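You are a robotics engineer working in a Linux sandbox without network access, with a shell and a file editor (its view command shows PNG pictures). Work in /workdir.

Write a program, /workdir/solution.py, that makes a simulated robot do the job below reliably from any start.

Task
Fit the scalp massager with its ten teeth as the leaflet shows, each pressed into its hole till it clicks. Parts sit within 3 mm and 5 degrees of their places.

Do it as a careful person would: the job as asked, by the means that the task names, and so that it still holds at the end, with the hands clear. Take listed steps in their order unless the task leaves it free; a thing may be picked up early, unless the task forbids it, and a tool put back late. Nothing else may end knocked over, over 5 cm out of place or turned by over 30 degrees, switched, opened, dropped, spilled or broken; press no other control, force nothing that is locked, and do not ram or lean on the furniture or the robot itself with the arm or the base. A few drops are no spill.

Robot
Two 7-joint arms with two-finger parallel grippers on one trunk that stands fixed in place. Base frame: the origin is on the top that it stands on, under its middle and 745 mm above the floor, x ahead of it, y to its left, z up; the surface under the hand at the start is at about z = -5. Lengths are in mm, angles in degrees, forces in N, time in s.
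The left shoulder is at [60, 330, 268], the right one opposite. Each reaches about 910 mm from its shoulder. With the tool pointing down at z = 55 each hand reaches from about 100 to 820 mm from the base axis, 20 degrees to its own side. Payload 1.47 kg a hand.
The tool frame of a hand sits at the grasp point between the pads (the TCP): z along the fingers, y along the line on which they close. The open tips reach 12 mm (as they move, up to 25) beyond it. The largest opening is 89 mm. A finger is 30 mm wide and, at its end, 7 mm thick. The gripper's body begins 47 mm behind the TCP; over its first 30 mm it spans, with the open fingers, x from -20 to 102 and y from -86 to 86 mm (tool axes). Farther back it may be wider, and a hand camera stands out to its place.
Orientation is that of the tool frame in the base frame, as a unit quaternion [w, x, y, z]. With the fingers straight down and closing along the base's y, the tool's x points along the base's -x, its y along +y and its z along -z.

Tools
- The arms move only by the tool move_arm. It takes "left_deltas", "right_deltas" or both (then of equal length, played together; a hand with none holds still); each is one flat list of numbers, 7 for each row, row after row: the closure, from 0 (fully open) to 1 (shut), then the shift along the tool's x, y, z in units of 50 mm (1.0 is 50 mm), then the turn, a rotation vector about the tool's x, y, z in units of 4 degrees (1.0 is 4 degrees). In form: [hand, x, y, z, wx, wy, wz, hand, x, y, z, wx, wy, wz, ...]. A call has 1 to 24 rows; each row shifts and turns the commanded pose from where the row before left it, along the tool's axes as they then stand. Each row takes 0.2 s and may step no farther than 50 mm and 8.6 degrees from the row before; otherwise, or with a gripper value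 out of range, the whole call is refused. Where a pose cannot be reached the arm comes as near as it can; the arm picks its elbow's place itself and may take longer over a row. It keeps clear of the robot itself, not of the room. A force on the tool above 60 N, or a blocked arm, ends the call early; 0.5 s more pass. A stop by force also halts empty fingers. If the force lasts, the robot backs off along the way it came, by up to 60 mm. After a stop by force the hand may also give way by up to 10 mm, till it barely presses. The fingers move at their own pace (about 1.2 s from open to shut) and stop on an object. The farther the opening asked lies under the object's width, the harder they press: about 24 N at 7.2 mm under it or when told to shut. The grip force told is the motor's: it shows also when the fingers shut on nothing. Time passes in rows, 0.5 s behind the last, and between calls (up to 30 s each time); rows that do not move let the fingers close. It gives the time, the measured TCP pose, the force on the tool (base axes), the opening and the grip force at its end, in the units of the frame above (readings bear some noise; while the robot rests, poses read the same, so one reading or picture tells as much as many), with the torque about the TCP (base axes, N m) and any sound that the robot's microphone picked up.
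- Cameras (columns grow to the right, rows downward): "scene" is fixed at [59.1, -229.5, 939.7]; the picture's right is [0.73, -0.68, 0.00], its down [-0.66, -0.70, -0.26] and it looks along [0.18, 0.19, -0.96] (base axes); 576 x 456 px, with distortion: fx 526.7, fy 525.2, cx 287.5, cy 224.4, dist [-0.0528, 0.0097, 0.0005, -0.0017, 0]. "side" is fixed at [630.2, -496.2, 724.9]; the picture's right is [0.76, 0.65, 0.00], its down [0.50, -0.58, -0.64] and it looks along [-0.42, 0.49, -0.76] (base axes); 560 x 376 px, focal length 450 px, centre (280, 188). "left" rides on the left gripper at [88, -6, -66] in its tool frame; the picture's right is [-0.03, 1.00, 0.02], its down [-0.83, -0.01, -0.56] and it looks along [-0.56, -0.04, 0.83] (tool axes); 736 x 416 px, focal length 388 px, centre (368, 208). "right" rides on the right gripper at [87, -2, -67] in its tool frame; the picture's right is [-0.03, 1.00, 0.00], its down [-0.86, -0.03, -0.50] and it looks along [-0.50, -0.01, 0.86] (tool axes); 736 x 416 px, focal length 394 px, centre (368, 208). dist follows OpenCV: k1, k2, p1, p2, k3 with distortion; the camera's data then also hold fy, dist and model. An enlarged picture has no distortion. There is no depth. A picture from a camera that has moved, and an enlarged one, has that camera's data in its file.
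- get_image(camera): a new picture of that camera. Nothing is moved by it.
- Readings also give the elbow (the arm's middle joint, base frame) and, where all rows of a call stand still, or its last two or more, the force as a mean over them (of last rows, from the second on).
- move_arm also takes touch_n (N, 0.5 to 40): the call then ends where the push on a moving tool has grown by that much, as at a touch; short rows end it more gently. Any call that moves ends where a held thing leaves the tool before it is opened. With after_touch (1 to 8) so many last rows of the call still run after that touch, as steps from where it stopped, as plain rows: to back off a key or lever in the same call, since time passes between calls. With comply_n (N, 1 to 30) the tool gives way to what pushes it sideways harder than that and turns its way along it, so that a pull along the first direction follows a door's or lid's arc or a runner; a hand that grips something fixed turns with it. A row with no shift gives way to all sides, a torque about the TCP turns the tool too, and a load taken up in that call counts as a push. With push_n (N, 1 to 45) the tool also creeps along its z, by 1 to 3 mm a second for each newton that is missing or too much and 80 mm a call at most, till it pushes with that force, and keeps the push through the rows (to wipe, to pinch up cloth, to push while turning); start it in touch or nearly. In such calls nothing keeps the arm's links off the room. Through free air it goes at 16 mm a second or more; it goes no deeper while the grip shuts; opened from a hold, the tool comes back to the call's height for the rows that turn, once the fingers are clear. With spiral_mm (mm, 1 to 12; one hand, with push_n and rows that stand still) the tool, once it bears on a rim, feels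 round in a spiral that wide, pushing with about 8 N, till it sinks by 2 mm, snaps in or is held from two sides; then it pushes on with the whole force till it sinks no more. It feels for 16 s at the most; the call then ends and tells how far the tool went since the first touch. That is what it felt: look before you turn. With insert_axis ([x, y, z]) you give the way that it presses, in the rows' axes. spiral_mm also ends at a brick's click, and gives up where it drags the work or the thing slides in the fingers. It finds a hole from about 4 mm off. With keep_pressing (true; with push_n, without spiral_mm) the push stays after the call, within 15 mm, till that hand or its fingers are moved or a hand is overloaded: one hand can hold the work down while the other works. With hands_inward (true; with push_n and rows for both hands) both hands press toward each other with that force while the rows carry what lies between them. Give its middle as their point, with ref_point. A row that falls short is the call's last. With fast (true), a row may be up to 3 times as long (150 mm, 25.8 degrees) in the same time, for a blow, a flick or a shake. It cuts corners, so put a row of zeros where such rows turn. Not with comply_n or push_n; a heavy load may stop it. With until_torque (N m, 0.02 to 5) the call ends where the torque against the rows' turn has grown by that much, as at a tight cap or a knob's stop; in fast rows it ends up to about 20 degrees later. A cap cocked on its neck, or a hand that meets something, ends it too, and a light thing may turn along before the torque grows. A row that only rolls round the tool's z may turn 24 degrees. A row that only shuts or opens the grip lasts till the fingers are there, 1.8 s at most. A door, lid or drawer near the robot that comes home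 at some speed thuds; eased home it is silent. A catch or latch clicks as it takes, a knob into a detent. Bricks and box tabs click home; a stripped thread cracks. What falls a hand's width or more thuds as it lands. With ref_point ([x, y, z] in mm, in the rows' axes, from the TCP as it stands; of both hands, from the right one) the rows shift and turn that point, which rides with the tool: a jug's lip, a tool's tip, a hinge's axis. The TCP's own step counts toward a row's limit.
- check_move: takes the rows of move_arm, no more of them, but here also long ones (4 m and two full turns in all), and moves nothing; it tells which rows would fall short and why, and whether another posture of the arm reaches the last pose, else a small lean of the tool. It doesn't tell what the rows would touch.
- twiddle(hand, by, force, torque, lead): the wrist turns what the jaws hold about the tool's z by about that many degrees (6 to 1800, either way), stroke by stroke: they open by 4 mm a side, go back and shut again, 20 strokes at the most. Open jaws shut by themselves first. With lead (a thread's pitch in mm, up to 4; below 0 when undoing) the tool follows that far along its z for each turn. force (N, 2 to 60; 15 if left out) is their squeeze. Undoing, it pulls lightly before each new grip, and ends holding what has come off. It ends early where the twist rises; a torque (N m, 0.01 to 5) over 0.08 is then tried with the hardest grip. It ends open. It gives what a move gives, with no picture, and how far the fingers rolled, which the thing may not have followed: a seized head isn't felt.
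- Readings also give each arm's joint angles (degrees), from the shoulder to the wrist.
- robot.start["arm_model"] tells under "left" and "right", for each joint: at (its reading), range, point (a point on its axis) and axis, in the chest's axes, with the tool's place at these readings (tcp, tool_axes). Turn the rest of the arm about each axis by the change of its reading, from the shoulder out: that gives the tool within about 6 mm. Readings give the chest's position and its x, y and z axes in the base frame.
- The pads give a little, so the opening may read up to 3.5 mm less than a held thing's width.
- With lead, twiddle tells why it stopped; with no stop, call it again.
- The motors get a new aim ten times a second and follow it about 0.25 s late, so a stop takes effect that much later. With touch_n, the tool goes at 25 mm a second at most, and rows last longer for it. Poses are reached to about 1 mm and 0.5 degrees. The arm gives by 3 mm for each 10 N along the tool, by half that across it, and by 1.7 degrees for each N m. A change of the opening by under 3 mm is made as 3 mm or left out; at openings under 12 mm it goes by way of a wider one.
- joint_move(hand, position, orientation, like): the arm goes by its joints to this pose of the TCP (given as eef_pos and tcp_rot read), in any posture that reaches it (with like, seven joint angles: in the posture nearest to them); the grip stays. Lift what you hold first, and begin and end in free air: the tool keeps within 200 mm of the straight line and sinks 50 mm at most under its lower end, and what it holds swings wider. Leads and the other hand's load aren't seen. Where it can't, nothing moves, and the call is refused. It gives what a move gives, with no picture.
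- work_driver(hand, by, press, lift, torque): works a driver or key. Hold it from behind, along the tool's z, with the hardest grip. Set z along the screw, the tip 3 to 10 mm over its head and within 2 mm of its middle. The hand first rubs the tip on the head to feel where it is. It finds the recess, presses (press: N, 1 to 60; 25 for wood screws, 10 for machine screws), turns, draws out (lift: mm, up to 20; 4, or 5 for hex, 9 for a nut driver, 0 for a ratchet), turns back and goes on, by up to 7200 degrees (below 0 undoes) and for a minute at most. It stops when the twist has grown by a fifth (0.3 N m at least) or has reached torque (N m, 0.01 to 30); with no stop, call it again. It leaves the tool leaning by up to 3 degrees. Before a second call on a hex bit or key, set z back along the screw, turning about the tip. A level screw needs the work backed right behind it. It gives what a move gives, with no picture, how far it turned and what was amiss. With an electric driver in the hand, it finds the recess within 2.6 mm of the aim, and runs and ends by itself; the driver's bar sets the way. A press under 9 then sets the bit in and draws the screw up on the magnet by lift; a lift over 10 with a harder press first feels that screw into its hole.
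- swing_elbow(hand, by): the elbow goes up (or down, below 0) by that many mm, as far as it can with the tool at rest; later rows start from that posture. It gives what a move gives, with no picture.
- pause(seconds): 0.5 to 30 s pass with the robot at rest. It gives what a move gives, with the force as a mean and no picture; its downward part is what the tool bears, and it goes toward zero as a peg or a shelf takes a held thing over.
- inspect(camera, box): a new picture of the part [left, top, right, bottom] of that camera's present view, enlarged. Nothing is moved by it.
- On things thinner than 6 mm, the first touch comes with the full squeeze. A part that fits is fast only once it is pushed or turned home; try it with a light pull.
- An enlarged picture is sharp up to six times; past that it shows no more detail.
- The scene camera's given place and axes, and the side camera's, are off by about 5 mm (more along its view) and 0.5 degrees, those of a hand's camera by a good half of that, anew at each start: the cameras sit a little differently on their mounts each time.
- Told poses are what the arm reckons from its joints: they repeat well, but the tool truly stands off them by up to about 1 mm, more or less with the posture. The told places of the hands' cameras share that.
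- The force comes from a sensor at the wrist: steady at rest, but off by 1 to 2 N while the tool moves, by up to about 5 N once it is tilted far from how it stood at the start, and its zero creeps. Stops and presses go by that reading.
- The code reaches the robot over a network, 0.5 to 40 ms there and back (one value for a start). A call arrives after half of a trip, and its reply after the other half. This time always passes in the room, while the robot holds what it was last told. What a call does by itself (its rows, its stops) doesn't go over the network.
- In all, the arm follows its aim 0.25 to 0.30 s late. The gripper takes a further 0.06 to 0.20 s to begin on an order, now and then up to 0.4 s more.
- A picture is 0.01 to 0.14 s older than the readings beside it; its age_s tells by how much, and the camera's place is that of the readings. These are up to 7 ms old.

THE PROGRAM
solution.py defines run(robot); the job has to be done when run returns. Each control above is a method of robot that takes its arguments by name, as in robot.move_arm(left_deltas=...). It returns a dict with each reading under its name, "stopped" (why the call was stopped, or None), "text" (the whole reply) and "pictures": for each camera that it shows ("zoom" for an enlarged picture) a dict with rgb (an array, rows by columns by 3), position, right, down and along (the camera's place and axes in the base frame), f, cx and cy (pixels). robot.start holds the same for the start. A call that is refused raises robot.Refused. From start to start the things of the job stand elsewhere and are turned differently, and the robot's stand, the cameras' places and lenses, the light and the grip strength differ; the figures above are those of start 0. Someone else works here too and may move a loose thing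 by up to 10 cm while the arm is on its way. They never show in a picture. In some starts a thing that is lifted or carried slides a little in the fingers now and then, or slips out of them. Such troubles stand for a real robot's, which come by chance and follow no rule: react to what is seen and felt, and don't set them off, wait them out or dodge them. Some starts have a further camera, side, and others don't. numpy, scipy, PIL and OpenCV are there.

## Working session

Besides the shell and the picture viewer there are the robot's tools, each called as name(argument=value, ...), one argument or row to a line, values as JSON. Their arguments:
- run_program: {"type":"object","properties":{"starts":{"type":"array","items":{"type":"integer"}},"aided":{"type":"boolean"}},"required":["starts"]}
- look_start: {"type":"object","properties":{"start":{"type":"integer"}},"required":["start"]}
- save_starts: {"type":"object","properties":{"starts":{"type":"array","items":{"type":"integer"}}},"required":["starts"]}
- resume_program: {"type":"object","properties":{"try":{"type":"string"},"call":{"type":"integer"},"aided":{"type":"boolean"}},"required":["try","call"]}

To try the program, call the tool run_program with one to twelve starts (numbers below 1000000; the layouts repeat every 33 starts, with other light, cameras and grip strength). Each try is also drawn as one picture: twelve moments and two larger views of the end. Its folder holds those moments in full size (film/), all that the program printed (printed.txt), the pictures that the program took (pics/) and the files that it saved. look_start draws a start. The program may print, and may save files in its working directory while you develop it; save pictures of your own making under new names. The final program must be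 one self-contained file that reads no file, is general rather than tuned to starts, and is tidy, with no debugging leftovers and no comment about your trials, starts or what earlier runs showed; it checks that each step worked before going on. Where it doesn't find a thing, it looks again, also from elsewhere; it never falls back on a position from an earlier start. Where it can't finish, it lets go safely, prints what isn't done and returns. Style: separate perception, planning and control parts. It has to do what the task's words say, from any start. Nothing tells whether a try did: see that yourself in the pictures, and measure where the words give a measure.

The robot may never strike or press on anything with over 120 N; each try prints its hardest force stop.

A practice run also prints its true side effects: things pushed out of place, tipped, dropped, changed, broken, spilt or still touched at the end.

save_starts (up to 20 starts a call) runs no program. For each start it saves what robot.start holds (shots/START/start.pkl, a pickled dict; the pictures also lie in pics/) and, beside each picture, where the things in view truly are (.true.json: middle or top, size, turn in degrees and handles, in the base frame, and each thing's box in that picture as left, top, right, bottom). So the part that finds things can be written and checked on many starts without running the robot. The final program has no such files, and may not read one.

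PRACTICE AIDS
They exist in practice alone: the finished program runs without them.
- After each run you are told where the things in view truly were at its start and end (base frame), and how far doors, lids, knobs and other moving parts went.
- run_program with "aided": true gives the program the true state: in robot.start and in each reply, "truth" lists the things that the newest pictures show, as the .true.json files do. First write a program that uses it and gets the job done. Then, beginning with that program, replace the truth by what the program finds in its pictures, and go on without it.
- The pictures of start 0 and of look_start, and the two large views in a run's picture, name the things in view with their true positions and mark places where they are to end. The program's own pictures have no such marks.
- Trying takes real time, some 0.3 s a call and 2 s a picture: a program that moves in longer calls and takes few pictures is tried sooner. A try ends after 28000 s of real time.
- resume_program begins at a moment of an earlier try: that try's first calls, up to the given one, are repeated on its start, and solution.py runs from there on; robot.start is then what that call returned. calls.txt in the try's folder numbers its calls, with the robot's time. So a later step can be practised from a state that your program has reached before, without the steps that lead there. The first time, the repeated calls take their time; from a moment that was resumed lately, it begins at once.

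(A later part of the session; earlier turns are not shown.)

```bash
cd /workdir && wc -l src/*.py dev/tail.py && cat src/00_head.py src/05_geometry.py src/10_models.py src/20_view.py
```

```text
   27 src/00_head.py
  102 src/05_geometry.py
  171 src/10_models.py
  187 src/20_view.py
  162 src/30_find.py
  185 src/40_measure.py
  426 src/50_plan.py
  174 src/60_rig.py
  480 src/70_job.py
   45 dev/tail.py
 1959 total
"""Fit the ten teeth of the scalp massager, in the leaflet's order.

The file has three parts: perception (models fitted to the pictures), planning
(grasps, viewpoints and routes that are in reach and clear of things) and
control (the moves, and the job with its checks). Units: mm, degrees, N.
"""

import itertools
import math
from dataclasses import dataclass, field

import cv2
import numpy as np
from scipy import ndimage
from scipy.spatial.transform import Rotation

UP = np.array([0.0, 0.0, 1.0])

# Colour directions in which a thing differs from what lies around it.
DARKER = np.array([-1.0, -1.0, -1.0])
REDDER = np.array([1.0, -0.5, -0.5])
ANY_COLOUR = np.zeros(3)
# Brightness and two hue differences, weighted as they count toward an edge.
EDGE_COLOURS = np.array([[1 / 3, 1 / 3, 1 / 3], [1.2, -1.2, 0], [0.6, 0.6, -1.2]]).T
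FAINT_EDGE = 0.012


# ======================================================================
# Geometry
# ======================================================================

def unit(v):
    v = np.asarray(v, float)
    return v / np.maximum(np.linalg.norm(v, axis=-1, keepdims=True), 1e-9)


def heading(yaw, pitch=0.0):
    """Unit vector with that bearing and elevation."""
    a, b = np.broadcast_arrays(np.radians(yaw), np.radians(pitch))
    return np.stack([np.cos(a) * np.cos(b), np.sin(a) * np.cos(b), np.sin(b)], -1)


def bearing(v):
    v = np.asarray(v, float)
    return np.degrees(np.arctan2(v[..., 1], v[..., 0]))


def wrap(angle):
    return (angle + 180.0) % 360.0 - 180.0


def rotation(vector):
    """Rotation matrices of rotation vectors given in degrees."""
    return Rotation.from_rotvec(vector, degrees=True).as_matrix()


def turn_between(a, b):
    """Rotation vector of the shortest turn that takes direction a to b."""
    axis = np.cross(a, b)
    angle = np.arctan2(np.linalg.norm(axis, axis=-1), np.sum(a * b, -1))
    return unit(axis) * np.degrees(angle)[..., None]


class Frame:
    """A placement: origin, axes (as columns) and a size factor."""

    def __init__(self, origin, axes=np.eye(3), scale=1.0):
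        self.origin, self.axes, self.scale = np.asarray(origin, float), axes, scale

    @classmethod
    def flat(cls, x, y, z, yaw, scale=1.0):
        return cls([x, y, z], rotation(UP * yaw), scale)

    @classmethod
    def along(cls, origin, axis, scale=1.0):
        """A frame whose z axis is the given direction."""
        z = unit(axis)
        x = unit(np.cross(np.eye(3)[np.argmin(np.abs(z))], z))
        return cls(origin, np.column_stack([x, np.cross(z, x), z]), scale)

    @property
    def yaw(self):
        return float(bearing(self.axes[:, 0]))

    @property
    def axis(self):
        return self.axes[:, 2]

    def out(self, points):
        return self.origin + self.scale * np.asarray(points, float) @ self.axes.T

    def into(self, points):
        return (np.asarray(points, float) - self.origin) @ self.axes / self.scale

    def carry(self, inner):
        """Where a frame that is given inside this one stands outside it."""
        return Frame(self.out(inner.origin), self.axes @ inner.axes, self.scale * inner.scale)

    def relative(self, outer):
        """The reverse of carry."""
        return Frame(self.into(outer.origin), self.axes.T @ outer.axes, outer.scale / self.scale)

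    def moved(self, step):
        """Shifted by step[:3], turned by step[3:6] and grown by the share step[6]."""
        return Frame(self.origin + step[:3], rotation(step[3:6]) @ self.axes,
                     self.scale * (1.0 + step[6]))


def freedoms(shifts=(), turns=(), growth=0.0):
    """Steps for Frame.moved, each as large as the uncertainty that it stands for."""
    steps = [[*v, 0, 0, 0, 0] for v in shifts] + [[0, 0, 0, *v, 0] for v in turns]
    return np.array(steps + [[0] * 6 + [growth]] * bool(growth), float)


def corners(box):
    return np.array(list(itertools.product(*np.transpose(box))), float)


def rings(profile, centre=(0.0, 0.0)):
    """Points on a solid of revolution with the given (height, radius) profile."""
    circle = heading(np.arange(0, 360, 7.5))
    return np.vstack([circle * r + [centre[0], centre[1], z] for z, r in profile])


def grid(*ranges):
    """All combinations of the values, as one flat array for each range."""
    return [g.ravel().astype(float) for g in np.meshgrid(*ranges, indexing="ij")]


# ======================================================================
# Models of the things (at their nominal size) and of the hand
# ======================================================================

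# A tooth's frame sits at the tip of its peg, with z toward its round top.
TOOTH_LENGTH = {"short": 39.0, "medium": 47.0, "long": 55.0}
TOOTH_RADIUS = 5.0
PEG_LENGTH = 9.0
HOLE_RADIUS = 3.68
FREE_DEPTH = 6.5        # a peg slides in about this far before it has to be pressed

# The massager's frame sits in the middle of its top, with x toward the handle.
# The rows are named as in the leaflet's figures, where the handle is on the right.
MASSAGER_HEIGHT = 16.0
MAT_HEIGHT = 4.0
MASSAGER_BOXES = [((-105, -25, -16), (25, 25, 0)), ((25, -16, -16), (106, 16, 0))]
HOLES = {(row, i + 1): np.array([first + 19.0 * i, y, 0.0])
         for row, first, y in (("far", -79.1, 12.5), ("near", -88.6, -12.5)) for i in range(5)}
LEAFLET_STEPS = [
    ("short", [("far", 3), ("near", 3)]),
    ("medium", [("far", 2), ("far", 4)]),
    ("medium", [("near", 2), ("near", 4)]),
    ("long", [("far", 1), ("far", 5)]),
    ("long", [("near", 1), ("near", 5)]),
]

# A rack's frame sits in the middle of its top, with x along its long side.
RACK_HEIGHT = 19.0
RACK_BOXES = [((-61.5, -36.5, -10), (61.5, 36.5, 0)), ((-65, -40, -19), (65, 40, -10))]
RACK_SLOTS = np.array([(-48, 20, 0), (0, 20, 0), (48, 20, 0), (-24, -20, 0), (24, -20, 0)], float)

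# The leaflet's frame sits in the middle of its lower edge, with y up the page.
LEAFLET_SLOPE = 60.0
LEAFLET_BOX = ((-212, 0, -170), (212, 305, 0))
LEAFLET_FIGURES = np.array([(-155, 188, 0), (-45, 168, 0), (54, 163, 0), (163, 175, 0),
                            (-155, 44, 0), (-53, 47, 0), (50, 62, 0), (146, 63, 0)], float)

FINGER_HALF_WIDTH = 15.7
FULL_OPENING = 89.0
PICK_OPENING = 24.0
RELEASE_OPENING = 14.5


def tooth_solids(kind):
    top = TOOTH_LENGTH[kind]
    return [rings([(0, 2.0), (1.5, 3.5), (PEG_LENGTH, 3.5)]),
            rings([(PEG_LENGTH, 5.23), (top - 2.8, 4.55), (top - 1.6, 4.3), (top - 0.7, 3.65),
                   (top - 0.2, 2.9), (top, 2.0)])]


def massager_solids():
    """Head and handle: slabs with rounded edges."""
    head = [(-105.2, 12.5), (-104.7, 16), (-103.2, 19.2), (-101, 21.7), (-98, 23.7), (-95, 24.7),
            (-92, 25), (6, 25), (10, 24.5), (14, 23), (30, 14.2), (37, 12.5)]
    handle = [(30, 12.2), (85, 15.3), (92, 14.3), (99, 11), (103.5, 6.5), (105.2, 2)]
    solids = []
    for half in (head, handle):
        ring = np.array(half + [(x, -y) for x, y in half[::-1]], float)
        way = unit(np.roll(ring, -1, 0) - ring) + unit(ring - np.roll(ring, 1, 0))
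        inward = unit(way)[:, ::-1] * [1, -1]
        levels = [(0, 4), (-0.3, 2.5), (-1.2, 1.2), (-2.5, 0.3), (-4, 0), (-12, 0), (-13.5, 0.3),
                  (-14.8, 1.2), (-16, 4)]
        solids.append(np.vstack([np.c_[ring + inset * inward, np.full(len(ring), z)]
                                 for z, inset in levels]))
    return solids


def tip_reach(opening):
    """How far the finger tips stand beyond the TCP; they swing on 55 mm links."""
    sideways = opening / 2 - 8.9
    return math.sqrt(55.0 ** 2 - sideways ** 2) - 30.1


def hand_boxes(opening):
    """Boxes round the hand in the tool frame; the first four are the fingers."""
    tip, half, wide = tip_reach(opening), opening / 2, FINGER_HALF_WIDTH
    boxes = []
    for thick, low, high in ((7.0, tip - 18, tip), (12.5, tip - 50, tip - 18)):
        boxes += [((-wide, half, low), (wide, half + thick, high)),
                  ((-wide, -half - thick, low), (wide, -half, high))]
    knuckle, body = half + 36, 51 + 0.4 * opening
    return np.array(boxes + [
        ((-20, -knuckle, -50), (20, knuckle, tip - 47)), ((-20, -body, -105), (20, body, -47)),
        ((-39, -52, -150), (39, 52, -68)), ((-45, -45, -200), (45, 45, -150)),
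        ((70, -22, -92), (106, 22, -47)), ((35, -12, -112), (90, 12, -66))])


@dataclass(eq=False)
class Tooth:
    kind: str
    frame: Frame

    @property
    def length(self):
        return TOOTH_LENGTH[self.kind] * self.frame.scale

    def below_top(self, depth):
        return self.frame.origin + (self.length - depth) * self.frame.axis

    @property
    def middle(self):
        return self.below_top(self.length / 2)

    def solids(self):
        return [self.frame.out(solid) for solid in tooth_solids(self.kind)]

    def balls(self):
        """The tooth as a chain of spheres (x, y, z, radius)."""
        top = TOOTH_LENGTH[self.kind]
        height = np.linspace(3.5, top - 3.8, 12)
        radius = np.interp(height, [8, 12, top], [3.5, 5.2, 4.6]) * self.frame.scale
        return np.c_[self.frame.out(height[:, None] * UP), radius]


@dataclass(eq=False)
class Holder:
    """The massager or a rack: a block with holes, some of which hold a tooth."""
    frame: Frame
    holes: dict
    boxes: list
    filled: dict = field(default_factory=dict)

    def mouth(self, hole):
        return self.frame.out(self.holes[hole])

    def seated(self, hole, kind=None):
        """The tooth that stands, or would stand, in a hole."""
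        seat = self.frame.carry(Frame(self.holes[hole] - PEG_LENGTH * UP))
        return Tooth(kind or self.filled[hole], seat)

    def teeth(self):
        return [self.seated(hole) for hole in self.filled]

    def corners(self):
        return [self.frame.out(corners(box)) for box in self.boxes]


@dataclass
class Scene:
    """What is known of the things on the table."""
    table: float = -5.0
    scale: float = 1.0
    massager: Holder = None
    mat: tuple = None
    leaflet: Frame = None
    racks: list = field(default_factory=list)
    loose: list = field(default_factory=list)

    def holders(self):
        return ([self.massager] if self.massager else []) + self.racks

    def teeth(self, without=None):
        teeth = self.loose + [tooth for holder in self.holders() for tooth in holder.teeth()]
        return [t for t in teeth
                if without is None or np.linalg.norm(t.middle - without.middle) > 6]

    def blocks(self):
        """(frame, box) of all that a tooth may lie on."""
        blocks = [(holder.frame, box) for holder in self.holders() for box in holder.boxes]
        return blocks + ([self.mat] if self.mat else [])

    def ground(self, point):
        """Height of the surface under a point."""
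        height = self.table
        for frame, (low, high) in self.blocks():
            local = frame.into(point)
            if np.all(local[:2] > low[:2]) and np.all(local[:2] < high[:2]):
                height = max(height, frame.out(high)[2])
        return height


# ======================================================================
# Perception: pictures and outline fitting
# ======================================================================

class View:
    """One picture with its camera."""

    def __init__(self, picture):
        self.rgb = np.asarray(picture["rgb"], np.float32)
        self.size = np.array(self.rgb.shape[1::-1])
        self.camera = Frame(picture["position"], np.column_stack(
            [picture["right"], picture["down"], picture["along"]]))
        self.focal = np.array([picture["f"], picture.get("fy") or picture["f"]], float)
        self.centre = np.array([picture["cx"], picture["cy"]], float) - 0.5
        self.distortion = picture.get("dist")
        self.blocked = np.zeros(self.rgb.shape[:2], np.uint8)
        self.white = np.ones(3)
        self.tool = None

    def project(self, points):
        p = self.camera.into(points)
        depth = np.maximum(p[..., 2], 1.0)
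        x, y = p[..., 0] / depth, p[..., 1] / depth
        if self.distortion is not None:
            k1, k2, p1, p2, k3 = self.distortion
            r = np.minimum(x * x + y * y, 2.0)
            g = 1 + r * (k1 + r * (k2 + r * k3))
            x, y = (x * g + 2 * p1 * x * y + p2 * (r + 2 * x * x),
                    y * g + p1 * (r + 2 * y * y) + 2 * p2 * x * y)
        return np.clip(np.stack([x, y], -1) * self.focal + self.centre, -2e4, 2e4)

    def pixels_per_mm(self, point):
        return self.focal[0] / max(self.camera.into(point)[2], 1.0)

    def cover(self, solids, margin=0):
        """Mask of the pixels that convex solids (point sets) take up."""
        mask = np.zeros_like(self.blocked)
        for solid in solids:
            if self.camera.into(solid)[:, 2].max() > 20:
                hull = cv2.convexHull(np.round(self.project(solid)).astype(np.int32))
                cv2.fillConvexPoly(mask, hull, 1)
                if margin:
                    cv2.polylines(mask, [hull], True, 1, 2 * int(math.ceil(margin)))
        return mask

    def sees(self, pixels, mask=None):
        """Which pixel positions lie in the picture and are not masked."""
        mask = self.blocked if mask is None else mask
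        index = np.round(pixels).astype(int)
        inside = np.all((index >= 2) & (index < self.size - 2), -1)
        index = np.clip(index, 0, self.size - 1)
        return inside & (mask[index[..., 1], index[..., 0]] == 0)

    def sample(self, pixels, blur=0.0):
        """White-balanced colours at a two-dimensional array of pixel positions."""
        rgb = cv2.GaussianBlur(self.rgb, (0, 0), blur) if blur > 0.3 else self.rgb
        colours = cv2.remap(rgb, pixels.astype(np.float32), None, cv2.INTER_LINEAR,
                            borderMode=cv2.BORDER_REPLICATE)
        return colours / self.white.astype(np.float32)


@dataclass
class Contour:
    """Points of a model's outline in one view, in the model's own frame.

    The tangents run clockwise in the picture; contrast is the colour direction
    in which the inside differs from the outside, or zero if that is unknown.
    """
    view: View
    points: np.ndarray
    tangents: np.ndarray
    contrast: np.ndarray
    mask: np.ndarray


def silhouette(view, frame, solids, spacing, contrast, mask):
    """The outline of a union of convex solids, sampled every spacing mm."""
    hulls = []
    for solid in solids:
        pixels = view.project(frame.out(solid)).astype(np.float32)
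        order = cv2.convexHull(pixels, returnPoints=False).ravel()
        order = np.append(order, order[0])
        hulls.append((solid[order], pixels[order]))
    step = max(spacing * view.pixels_per_mm(frame.origin), 2.0)
    points, tangents = [], []
    for solid, pixels in hulls:
        length = np.append(0, np.cumsum(np.linalg.norm(np.diff(pixels, axis=0), axis=1)))
        at = np.arange(step / 2, length[-1], max(step, length[-1] / 400))
        side = np.searchsorted(length, at) - 1
        share = (at - length[side]) / (length[side + 1] - length[side])
        tangent = solid[side + 1] - solid[side]
        point = solid[side] + share[:, None] * tangent
        seen = view.project(frame.out(point))
        keep = view.sees(seen, mask)
        for _, other in hulls:
            if other is not pixels:
                keep &= np.array([cv2.pointPolygonTest(other, tuple(p), True) < -1.5
                                  for p in seen], bool)
        points.append(point[keep])
        tangents.append(unit(tangent[keep]))
    return Contour(view, np.vstack(points), np.vstack(tangents), contrast, mask)


def edges_across(contour, pixels, normals, reach):
    """Offsets (px) and strengths (0 to 1) of the clearest edges on each normal."""
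    offsets = np.arange(-reach, reach + 1.0)
    line = pixels[:, None] + offsets[None, :, None] * normals[:, None]
    beside = normals[:, None, ::-1] * [1, -1]
    strips = np.array([contour.view.sample(line + k * beside) for k in (-2, -1, 0, 1, 2)])
    colour = ndimage.gaussian_filter1d(strips.mean(0), 1.1, axis=1)
    slope = np.gradient(colour, axis=1)
    slant = ndimage.gaussian_filter1d(strips[3:].mean(0) - strips[:2].mean(0), 1.1, axis=1) / 3
    steep = np.linalg.norm(slope @ EDGE_COLOURS, axis=-1)
    clear = (steep - 0.7 * np.linalg.norm(slant @ EDGE_COLOURS, axis=-1)) / (colour.mean(-1) + 25)
    clear = np.maximum(clear, 0) ** 2
    strength = clear / (clear + FAINT_EDGE ** 2)
    strength *= np.where(slope @ contour.contrast > 0, 0.25, 1.0)
    strength *= contour.view.sees(line, contour.mask)
    before, here, after = steep[:, :-2], steep[:, 1:-1], steep[:, 2:]
    strength = strength[:, 1:-1] * ((here > before) & (here >= after))
    where = offsets[1:-1] + np.clip(
        0.5 * (after - before) / np.maximum(2 * here - before - after, 1e-6), -1, 1)
    best = np.argsort(-strength, axis=1)[:, :6]
    return np.take_along_axis(where, best, 1), np.take_along_axis(strength, best, 1)


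@dataclass
class Fit:
    frame: Frame
    support: float      # share of the visible outline that lies on a clear edge
    parts: list         # the same for each contour
    count: int          # number of outline points in sight


def fit_outline(outline, guess, free, starts=150):
    """Move a model within its freedoms until its outline lies on picture edges.

    outline(frame) gives the model's contours. The first round tries many
    starting points on a linearised model; the later ones polish the best.
    """
    state = np.zeros(len(free))
    fit = Fit(guess, 0.0, [], 0)
    for spread, tries in ((1.0, starts), (0.2, starts // 5 + 1), (0.0, 1)):
        frame = guess.moved(state @ free)
        nudged = [guess.moved((state + 0.01 * e) @ free) for e in np.eye(len(free))]
        slopes, places, strengths, widths, owner = [], [], [], [], []
        contours = outline(frame)
        for index, c in enumerate(contours):
            if len(c.points) == 0:
                continue
            pixels = c.view.project(frame.out(c.points))
            ahead = c.view.project(frame.out(c.points + 0.05 * c.tangents))
            normals = unit(ahead - pixels)[:, ::-1] * [1, -1]
            slope = np.stack([np.sum((c.view.project(f.out(c.points)) - pixels) * normals, 1)
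                              for f in nudged], 1) / 0.01
            reach = int(min(7 + 2.2 * spread * np.linalg.norm(slope, axis=1).max(), 160))
            place, strength = edges_across(c, pixels, normals, reach)
            slopes.append(slope)
            places.append(place)
            strengths.append(strength)
            widths += [0.7 + 0.08 * c.view.pixels_per_mm(frame.origin)] * len(pixels)
            owner += [index] * len(pixels)
        if len(owner) < 12:
            return Fit(guess, 0.0, [0.0] * len(contours), len(owner))
        slope, place, strength = np.vstack(slopes), np.vstack(places), np.vstack(strengths)
        width, owner = np.array(widths), np.array(owner)
        steps = spread * np.random.default_rng(0).normal(size=(tries, len(free)))
        steps[0] = 0
        loose = spread * np.linalg.norm(slope, axis=1)
        for slack in (0.3, 0.2, 0.12, 0.06, 0.03, 0.0, 0.0, 0.0):
            sigma = width + slack * loose
            miss = (place - (steps @ slope.T)[..., None]) / sigma[:, None]
            match = strength * np.exp(-0.5 * miss ** 2)
            nearest = match.argmax(-1)
            match = match.max(-1)
            weighted = (0.2 * match / sigma ** 2)[:, None, :] * slope.T
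            target = place[np.arange(len(place)), nearest]
            steps = np.linalg.solve(weighted @ slope + np.eye(len(free)),
                                    weighted @ target[..., None] - state[:, None])[..., 0]
        best = np.argmax(match.mean(1) - 0.004 * np.sum((state + steps) ** 2, 1))
        state = state + steps[best]
        parts = [float(match[best][owner == i].mean()) if np.any(owner == i) else 0.0
                 for i in range(len(contours))]
        fit = Fit(guess.moved(state @ free), float(match[best].mean()), parts, len(owner))
    return fit
```

```bash
cd /workdir && cat src/30_find.py src/40_measure.py
```

```text
# ======================================================================
# Perception: finding things by their colour and shape
# ======================================================================

def tints(colours):
    """Log ratios red to green and green to blue, and log brightness."""
    log = np.log(colours + 6.0)
    return log[..., 0] - log[..., 1], log[..., 1] - log[..., 2], log.mean(-1)


def ramp(value, zero, one):
    return np.clip((value - zero) / (one - zero), 0, 1).astype(np.float32)


def white_balance(view):
    """The camera's colour cast, from the commonest tint: that of the grey table."""
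    log = np.log(cv2.blur(view.rgb, (5, 5))[::6, ::6][view.blocked[::6, ::6] == 0] + 1.0)
    log = log[log.mean(1) >= np.percentile(log.mean(1), 15)]
    tint = log - log.mean(1, keepdims=True)
    mode = np.median(tint, 0)
    for width in (0.1, 0.06, 0.04, 0.04):
        mode = np.average(tint, 0, np.exp(-np.sum((tint - mode) ** 2, 1) / width ** 2) + 1e-12)
    return np.exp(mode)


def woodiness(colours):
    red, yellow, _ = tints(colours)
    return ramp(red + yellow, 0.2, 0.45) * ramp(yellow, 0.05, 0.16) * ramp(red, -0.02, 0.08)


def greenness(colours):
    red, yellow, _ = tints(colours)
    return ramp(red, -0.14, -0.3) * ramp(yellow, -0.3, -0.15)


class TopView:
    """A picture redrawn on a level plane; rows run along y and columns along x."""

    def __init__(self, view, centre, half, step):
        span = np.arange(-half, half + step / 2, step)
        self.step = step
        self.points = np.stack([*np.meshgrid(span, span), np.zeros((len(span),) * 2)], -1) + centre
        self.pixels = view.project(self.points)
        self.seen = view.sees(self.pixels)
        self.colours = view.sample(self.pixels, min(0.4 * step * view.pixels_per_mm(centre), 3))

    def stencil(self, yaw, box, inner=None):
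        """Averaging kernel for a rectangle turned by yaw, less any inner ones."""
        low, high = np.array(box)[:, :2]
        radius = int(np.hypot(*np.maximum(-low, high)) / self.step) + 1
        span = np.arange(-radius, radius + 1) * self.step
        local = np.stack(np.meshgrid(span, span), -1) @ rotation(UP * yaw)[:2, :2]
        kernel = np.all((local >= low) & (local <= high), -1)
        for low, high in inner or ():
            kernel &= ~np.all((local >= low[:2]) & (local <= high[:2]), -1)
        return (kernel / max(kernel.sum(), 1)).astype(np.float32)

    def mean(self, values, yaw, box, inner=None):
        return cv2.filter2D(values.astype(np.float32), -1, self.stencil(yaw, box, inner),
                            borderType=cv2.BORDER_CONSTANT)

    def peaks(self, score_at, yaws, count, apart):
        """The best (score, point, yaw) of a score map that depends on the yaw."""
        scores = np.array([score_at(yaw) for yaw in yaws])
        best, found = scores.max(0), []
        for _ in range(count):
            row, column = np.unravel_index(best.argmax(), best.shape)
            point = self.points[row, column]
            found.append((float(best[row, column]), point, yaws[scores[:, row, column].argmax()]))
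            best[np.linalg.norm(self.points - point, axis=-1) < apart] = -9
        return found


def leaflet_solids(scene):
    return [scene.leaflet.out(corners(LEAFLET_BOX))] if scene.leaflet else []


def spot_massager(view, scene, centre, half, step):
    """Score and rough frame of the best paddle of wood, on green if possible."""
    height = scene.table + (MASSAGER_HEIGHT + MAT_HEIGHT) * scene.scale
    top = TopView(view, [centre[0], centre[1], height - 7], half, step)
    wood, green = woodiness(top.colours) * top.seen, greenness(top.colours) * top.seen
    head, handle, around, *clear = scene.scale * np.array([
        ((-100, -22), (12, 22)), ((20, -11), (100, 11)), ((-120, -44), (120, 44)),
        ((-110, -28), (26, 28)), ((26, -17), (110, 17))])

    def score_at(yaw):
        return (0.35 * top.mean(wood - green, yaw, head) + 0.25 * top.mean(wood - green, yaw, handle)
                + top.mean(0.4 * green - 0.8 * wood, yaw, around, clear))

    score, point, yaw = top.peaks(score_at, np.arange(-180, 180, 4), 1, 0)[0]
    return score, Frame.flat(point[0], point[1], height, yaw, scene.scale)


def spot_mat(view, scene):
    """(frame, box) of the green mat, or None."""
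    height = scene.table + MAT_HEIGHT * scene.scale
    top = TopView(view, [*scene.massager.frame.origin[:2], height], 240, 1.0)
    green = cv2.morphologyEx(np.uint8((greenness(top.colours) > 0.5) & top.seen),
                             cv2.MORPH_OPEN, np.ones((7, 7)))
    _, labels, stats, _ = cv2.connectedComponentsWithStats(green)
    green = (labels > 0) & (stats[labels, cv2.CC_STAT_AREA] > 1200)
    if green.sum() < 6000:
        return None
    (x, y), (length, width), yaw = cv2.minAreaRect(top.points[green][:, :2].astype(np.float32))
    return Frame.flat(x, y, height, yaw), ((-length / 2, -width / 2, -5), (length / 2, width / 2, 0))


def spot_racks(view, scene, centre, half, step):
    """Rough frames of rack-sized wooden blocks, the clearest first."""
    height = scene.table + RACK_HEIGHT * scene.scale
    top = TopView(view, [centre[0], centre[1], height - 8], half, step)
    known = view.cover(leaflet_solids(scene) + scene.massager.corners())
    wood = woodiness(top.colours) * view.sees(top.pixels, known | view.blocked)
    inside, edge, around = (scene.scale * np.array([(-62 - d, -37 - d), (62 + d, 37 + d)])
                            for d in (0, 6, 20))
    found = top.peaks(lambda yaw: top.mean(wood, yaw, inside) - top.mean(wood, yaw, around, [edge]),
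                      np.arange(0, 180, 4), 2, 100)
    return [Frame.flat(point[0], point[1], height, yaw, scene.scale)
            for score, point, yaw in found if score > 0.4]


def spot_leaflet(views, scene):
    """Score and frame of the leaflet, from the pattern of its brown figures."""
    marks = (LEAFLET_FIGURES[:, None] + [(-22, 3, 0), (0, 0, 0), (22, -4, 0)]).reshape(-1, 3)
    blank = (LEAFLET_FIGURES[:, None] + [(-20, -28, 0), (15, -32, 0), (36, 30, 0)]).reshape(-1, 3)
    lean = rotation([LEAFLET_SLOPE, 0, 0])
    pattern = np.vstack([marks, blank]) @ lean.T
    maps = []
    for view in views:
        red, yellow, _ = tints(cv2.blur(view.rgb, (3, 3)) / view.white)
        maps.append(ramp(red + yellow, 0.12, 0.4) * ramp(red, -0.02, 0.08) * (view.blocked == 0))

    def scores(states, blur):
        turned = pattern @ np.swapaxes(rotation(states[:, 2:3] * UP), 1, 2)
        points = turned * states[:, 3, None, None] + np.c_[
            states[:, :2], np.full(len(states), scene.table)][:, None]
        total = np.zeros(len(states))
        for view, brown in zip(views, maps):
            pixels = view.project(points)
            size = view.focal[0] / np.linalg.norm(points.mean((0, 1)) - view.camera.origin)
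            value = cv2.remap(cv2.GaussianBlur(brown, (0, 0), blur * size),
                              pixels.astype(np.float32), None, cv2.INTER_LINEAR)
            figures = value.reshape(len(states), 2, -1, 3).mean(-1)
            total += np.sqrt(np.maximum(figures[:, 0] - figures[:, 1], 0)).mean(1)
        return total

    paddle = scene.massager.frame
    x, y, yaw = grid(np.arange(-300, 301, 14), np.arange(-300, 301, 14), np.arange(-60, 61, 6))
    facing = paddle.yaw if wrap(paddle.yaw) < 0 else paddle.yaw - 180
    states = np.c_[x + paddle.origin[0], y + paddle.origin[1], yaw + facing, np.ones(len(x))]
    states = states[np.sum(np.c_[x, y] * heading(yaw + facing + 90)[:, :2], 1) > 30]
    noise = np.random.default_rng(0).normal(size=(100, 1, 4)) * [7, 7, 2.5, 0.03]
    for blur, spread in ((8, 1.0), (6, 0.7), (5, 0.4), (5, 0.2)):
        best = states[np.argsort(-scores(states, blur))[:20]]
        states = (best + spread * noise).reshape(-1, 4)
        states[:, 3] = np.clip(states[:, 3], 0.9, 1.1)
    score = scores(states, 5)
    x, y, yaw, scale = states[score.argmax()]
    return float(score.max()), Frame.flat(x, y, scene.table, yaw, scale).carry(Frame([0, 0, 0], lean))


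# ======================================================================
# Perception: measuring things
# ======================================================================

TOOTH_CONTRAST = {"short": ANY_COLOUR, "medium": REDDER + 0.3 * DARKER, "long": DARKER}
LEVEL = np.eye(3)[:2]


def fit_fingers(view):
    """Where the wide open fingers seem to be; any offset is the camera's own."""
    edges = np.array([((-14.3, 44.4, -2), (-14.3, 44.4, 8)), ((-11, 44.4, 10.95), (10, 44.4, 10.95)),
                      ((15, 47.2, 11), (15, 50.6, 11)), ((15.95, 51.4, 9), (15.95, 51.4, -4))])
    edges = np.vstack([edges, edges[:, ::-1] * [1, -1, 1]])
    points = np.vstack([np.linspace(a, b, 10) for a, b in edges])
    tangents = np.repeat(unit(edges[:, 1] - edges[:, 0]), 10, 0)
    contour = Contour(view, points, tangents, DARKER, np.zeros_like(view.blocked))
    return fit_outline(lambda frame: [contour], view.tool, freedoms(3 * np.eye(3)))


def hidden(view, teeth):
    """Mask of what the hand and these teeth hide."""
    mask = view.blocked
    for tooth in teeth:
        mask = mask | view.cover(tooth.solids(), min(0.8 * view.pixels_per_mm(tooth.middle), 20))
    return mask


def fit_holder(views, holder, free, others=(), holes=True, starts=150):
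    """Fit the massager or a rack by its outline, its empty holes and its teeth."""
    body = massager_solids() if holder.holes is HOLES else [corners(box) for box in holder.boxes]
    empty = [rings([(0, HOLE_RADIUS)], at) for hole, at in holder.holes.items()
             if holes and hole not in holder.filled]
    standing = [tooth_solids(kind)[1] + holder.holes[hole] - PEG_LENGTH * UP
                for hole, kind in holder.filled.items()]

    def outline(frame):
        teeth = Holder(frame, holder.holes, holder.boxes, holder.filled).teeth()
        contours = []
        for view in views:
            mask = hidden(view, teeth + list(others))
            contours.append(silhouette(view, frame, body, 3.0, REDDER, mask))
            if empty:
                contours.append(silhouette(view, frame, empty, 0.7, DARKER, mask))
            if standing:
                contours.append(silhouette(view, frame, standing, 2.5, ANY_COLOUR,
                                           hidden(view, others)))
        return contours

    return fit_outline(outline, holder.frame, free, starts)


def fit_tooth(views, tooth, free, others=(), starts=150):
    solids, contrast = tooth_solids(tooth.kind), TOOTH_CONTRAST[tooth.kind]
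    masks = [hidden(view, others) for view in views]
    return fit_outline(lambda frame: [silhouette(view, frame, solids, 0.6, contrast, mask)
                                      for view, mask in zip(views, masks)],
                       tooth.frame, free, starts)


def pivots(tooth, point, turns):
    """Freedoms that turn a tooth about a point other than its tip."""
    return np.array([[*np.cross(np.radians(turn), tooth.frame.origin - point), *turn, 0]
                     for turn in turns])


def fit_lying_tooth(view, tooth, slack, others=()):
    """Fit a tooth that lies flat, trying its peg at either end."""
    flipped = Tooth(tooth.kind, Frame.along(tooth.below_top(0), tooth.frame.axis * [-1, -1, 1],
                                            tooth.frame.scale))
    flipped.frame.origin[2] = tooth.frame.origin[2]
    fits = []
    for guess in (tooth, flipped):
        free = np.vstack([freedoms([*slack * LEVEL, 0.4 * UP]),
                          pivots(guess, guess.middle, [2.5 * slack * UP])])
        fits.append(fit_tooth([view], guess, free, others))
    return max(fits, key=lambda fit: fit.support)


def fit_held_tooth(view, held, pinch):
    """Fit a tooth between the pads, where it may have slid or swung about the pinch."""
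    x, y, _ = view.tool.axes.T
    pinch, best = view.tool.out(pinch), None
    for swing in (0, -20, 20, -45, 45):
        swung = Frame(pinch, rotation(swing * y)).carry(Frame(-pinch)).carry(view.tool)
        guess = Tooth(held.kind, swung.carry(held.frame))
        axis = guess.frame.axis
        free = np.vstack([freedoms([3.5 * axis, 1.5 * np.cross(axis, y), 0.4 * y]),
                          pivots(guess, pinch, [5 * y, np.cross(axis, y)])])
        fit = fit_tooth([view], guess, free, starts=300)
        if best is None or fit.support > best.support:
            best = fit
        if best.support > 0.7:
            break
    return best


def slot_tints(view, rack, slot):
    """Tints of a slot's mouth and of the space above it, against the rack's wood."""
    spread = np.c_[np.column_stack(grid((-1.5, 0, 1.5), (-1.5, 0, 1.5))), np.zeros(9)]
    board = np.column_stack(grid(np.arange(-54, 55, 6), np.arange(-30, 31, 6), [0]))
    above = (spread[:, None] + np.arange(16, 27, 2)[:, None] * UP).reshape(-1, 3)
    values = []
    for points in (board, RACK_SLOTS[slot] + spread, RACK_SLOTS[slot] + above):
        pixels = view.project(rack.out(points))
        pixels = pixels[view.sees(pixels)]
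        if len(pixels) < 5:
            return None
        values.append(np.median(np.array(tints(view.sample(pixels[None])[0])), 1))
    return values[1] - values[0], values[2] - values[0]


def read_slot(view, rack, slot):
    """The kind of tooth in a rack's slot, "empty", or None if it is out of sight."""
    seen = slot_tints(view, rack, slot)
    if seen is None:
        return None
    (_, _, mouth_light), (red, yellow, light) = seen
    if red - 0.5 * yellow > 0.22 and red > 0.15:
        return "medium"
    if light < -0.6:
        return "long"
    return "empty" if mouth_light - light < -0.45 else "short"


def identify_rack(view, guess, scene, others=()):
    """The rack near a rough frame, with its teeth; None if there is none."""
    rack = Holder(guess, dict(enumerate(RACK_SLOTS)), RACK_BOXES)
    frame = fit_holder([view], rack, freedoms(4 * LEVEL, [4 * UP]), others, holes=False).frame
    choices = []
    for turn in (0, 180):
        way = Frame.flat(*frame.origin, frame.yaw + turn, scene.scale)
        kinds = [read_slot(view, way, slot) for slot in rack.holes]
        choices.append((sum(kind not in ("short", None) for kind in kinds), way, kinds))
    evidence, rack.frame, kinds = max(choices, key=lambda choice: choice[0])
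    rack.filled = {slot: kind for slot, kind in enumerate(kinds) if kind in TOOTH_LENGTH}
    fit = fit_holder([view], rack, freedoms(1.5 * LEVEL, [1.5 * UP]), others)
    rack.frame = fit.frame
    note("rack", fit.frame.origin, kinds, fit.parts)
    return rack if evidence >= 3 and None not in kinds and fit.support > 0.4 else None


def tooth_likeness(kind, colours, table_light):
    red, yellow, light = tints(colours)
    if kind == "medium":
        return ramp(red, 0.25, 0.45) * ramp(red - yellow, 0.05, 0.25)
    if kind == "long":
        return ramp(light - table_light, -0.45, -0.8) * ramp(red, -0.25, -0.1) * ramp(red, 0.55, 0.4)
    return (ramp(red + yellow, 0.1, 0.24) * ramp(yellow, 0.03, 0.1) * ramp(red, 0.38, 0.26)
            * ramp(light - table_light, -0.6, -0.3))


def spot_loose_teeth(view, scene, centre, kind, hiding):
    """Rough places of teeth of one kind that lie about, the likeliest first."""
    radius = TOOTH_RADIUS * scene.scale
    half = TOOTH_LENGTH[kind] * scene.scale / 2
    top = TopView(view, [centre[0], centre[1], scene.table + radius], 300, 1.25)
    known = hiding + leaflet_solids(scene) + [s for tooth in scene.teeth() for s in tooth.solids()]
    if kind == "short":
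        known += [solid for rack in scene.racks for solid in rack.corners()]
        known += [scene.massager.frame.out(solid) for solid in massager_solids()]
    free = view.sees(top.pixels, view.cover(known, 1) | view.blocked)
    light = np.uint8(40 * tints(top.colours)[2])
    likeness = tooth_likeness(kind, top.colours, cv2.medianBlur(light, 41) / 40) * free
    around = [((-half, 8), (half, 13)), ((-half, -13), (half, -8)),
              ((half + 3, -4), (half + 10, 4)), ((-half - 10, -4), (-half - 3, 4))]

    def score_at(yaw):
        outside = [top.mean(likeness, yaw, box) for box in around]
        return (top.mean(likeness, yaw, ((1 - half, -3.8), (half - 1, 3.8)))
                - 0.5 * np.max(outside, 0) - 0.5 * np.mean(outside, 0))

    teeth = []
    for score, point, yaw in top.peaks(score_at, np.arange(0, 180, 7.5), 4, 12):
        sight = view.camera.origin - point
        for rise in scene.scale * np.array([MASSAGER_HEIGHT + MAT_HEIGHT, RACK_HEIGHT, MAT_HEIGHT, 0]):
            middle = point + sight * rise / sight[2]
            if scene.ground(middle) > scene.table + rise - 2:
                break
        if score > 0.3:
            axis = heading(yaw, -1.2)
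            note("candidate", kind, score, middle, yaw)
            teeth.append(Tooth(kind, Frame.along(middle - half * axis, axis, scene.scale)))
    return teeth
```

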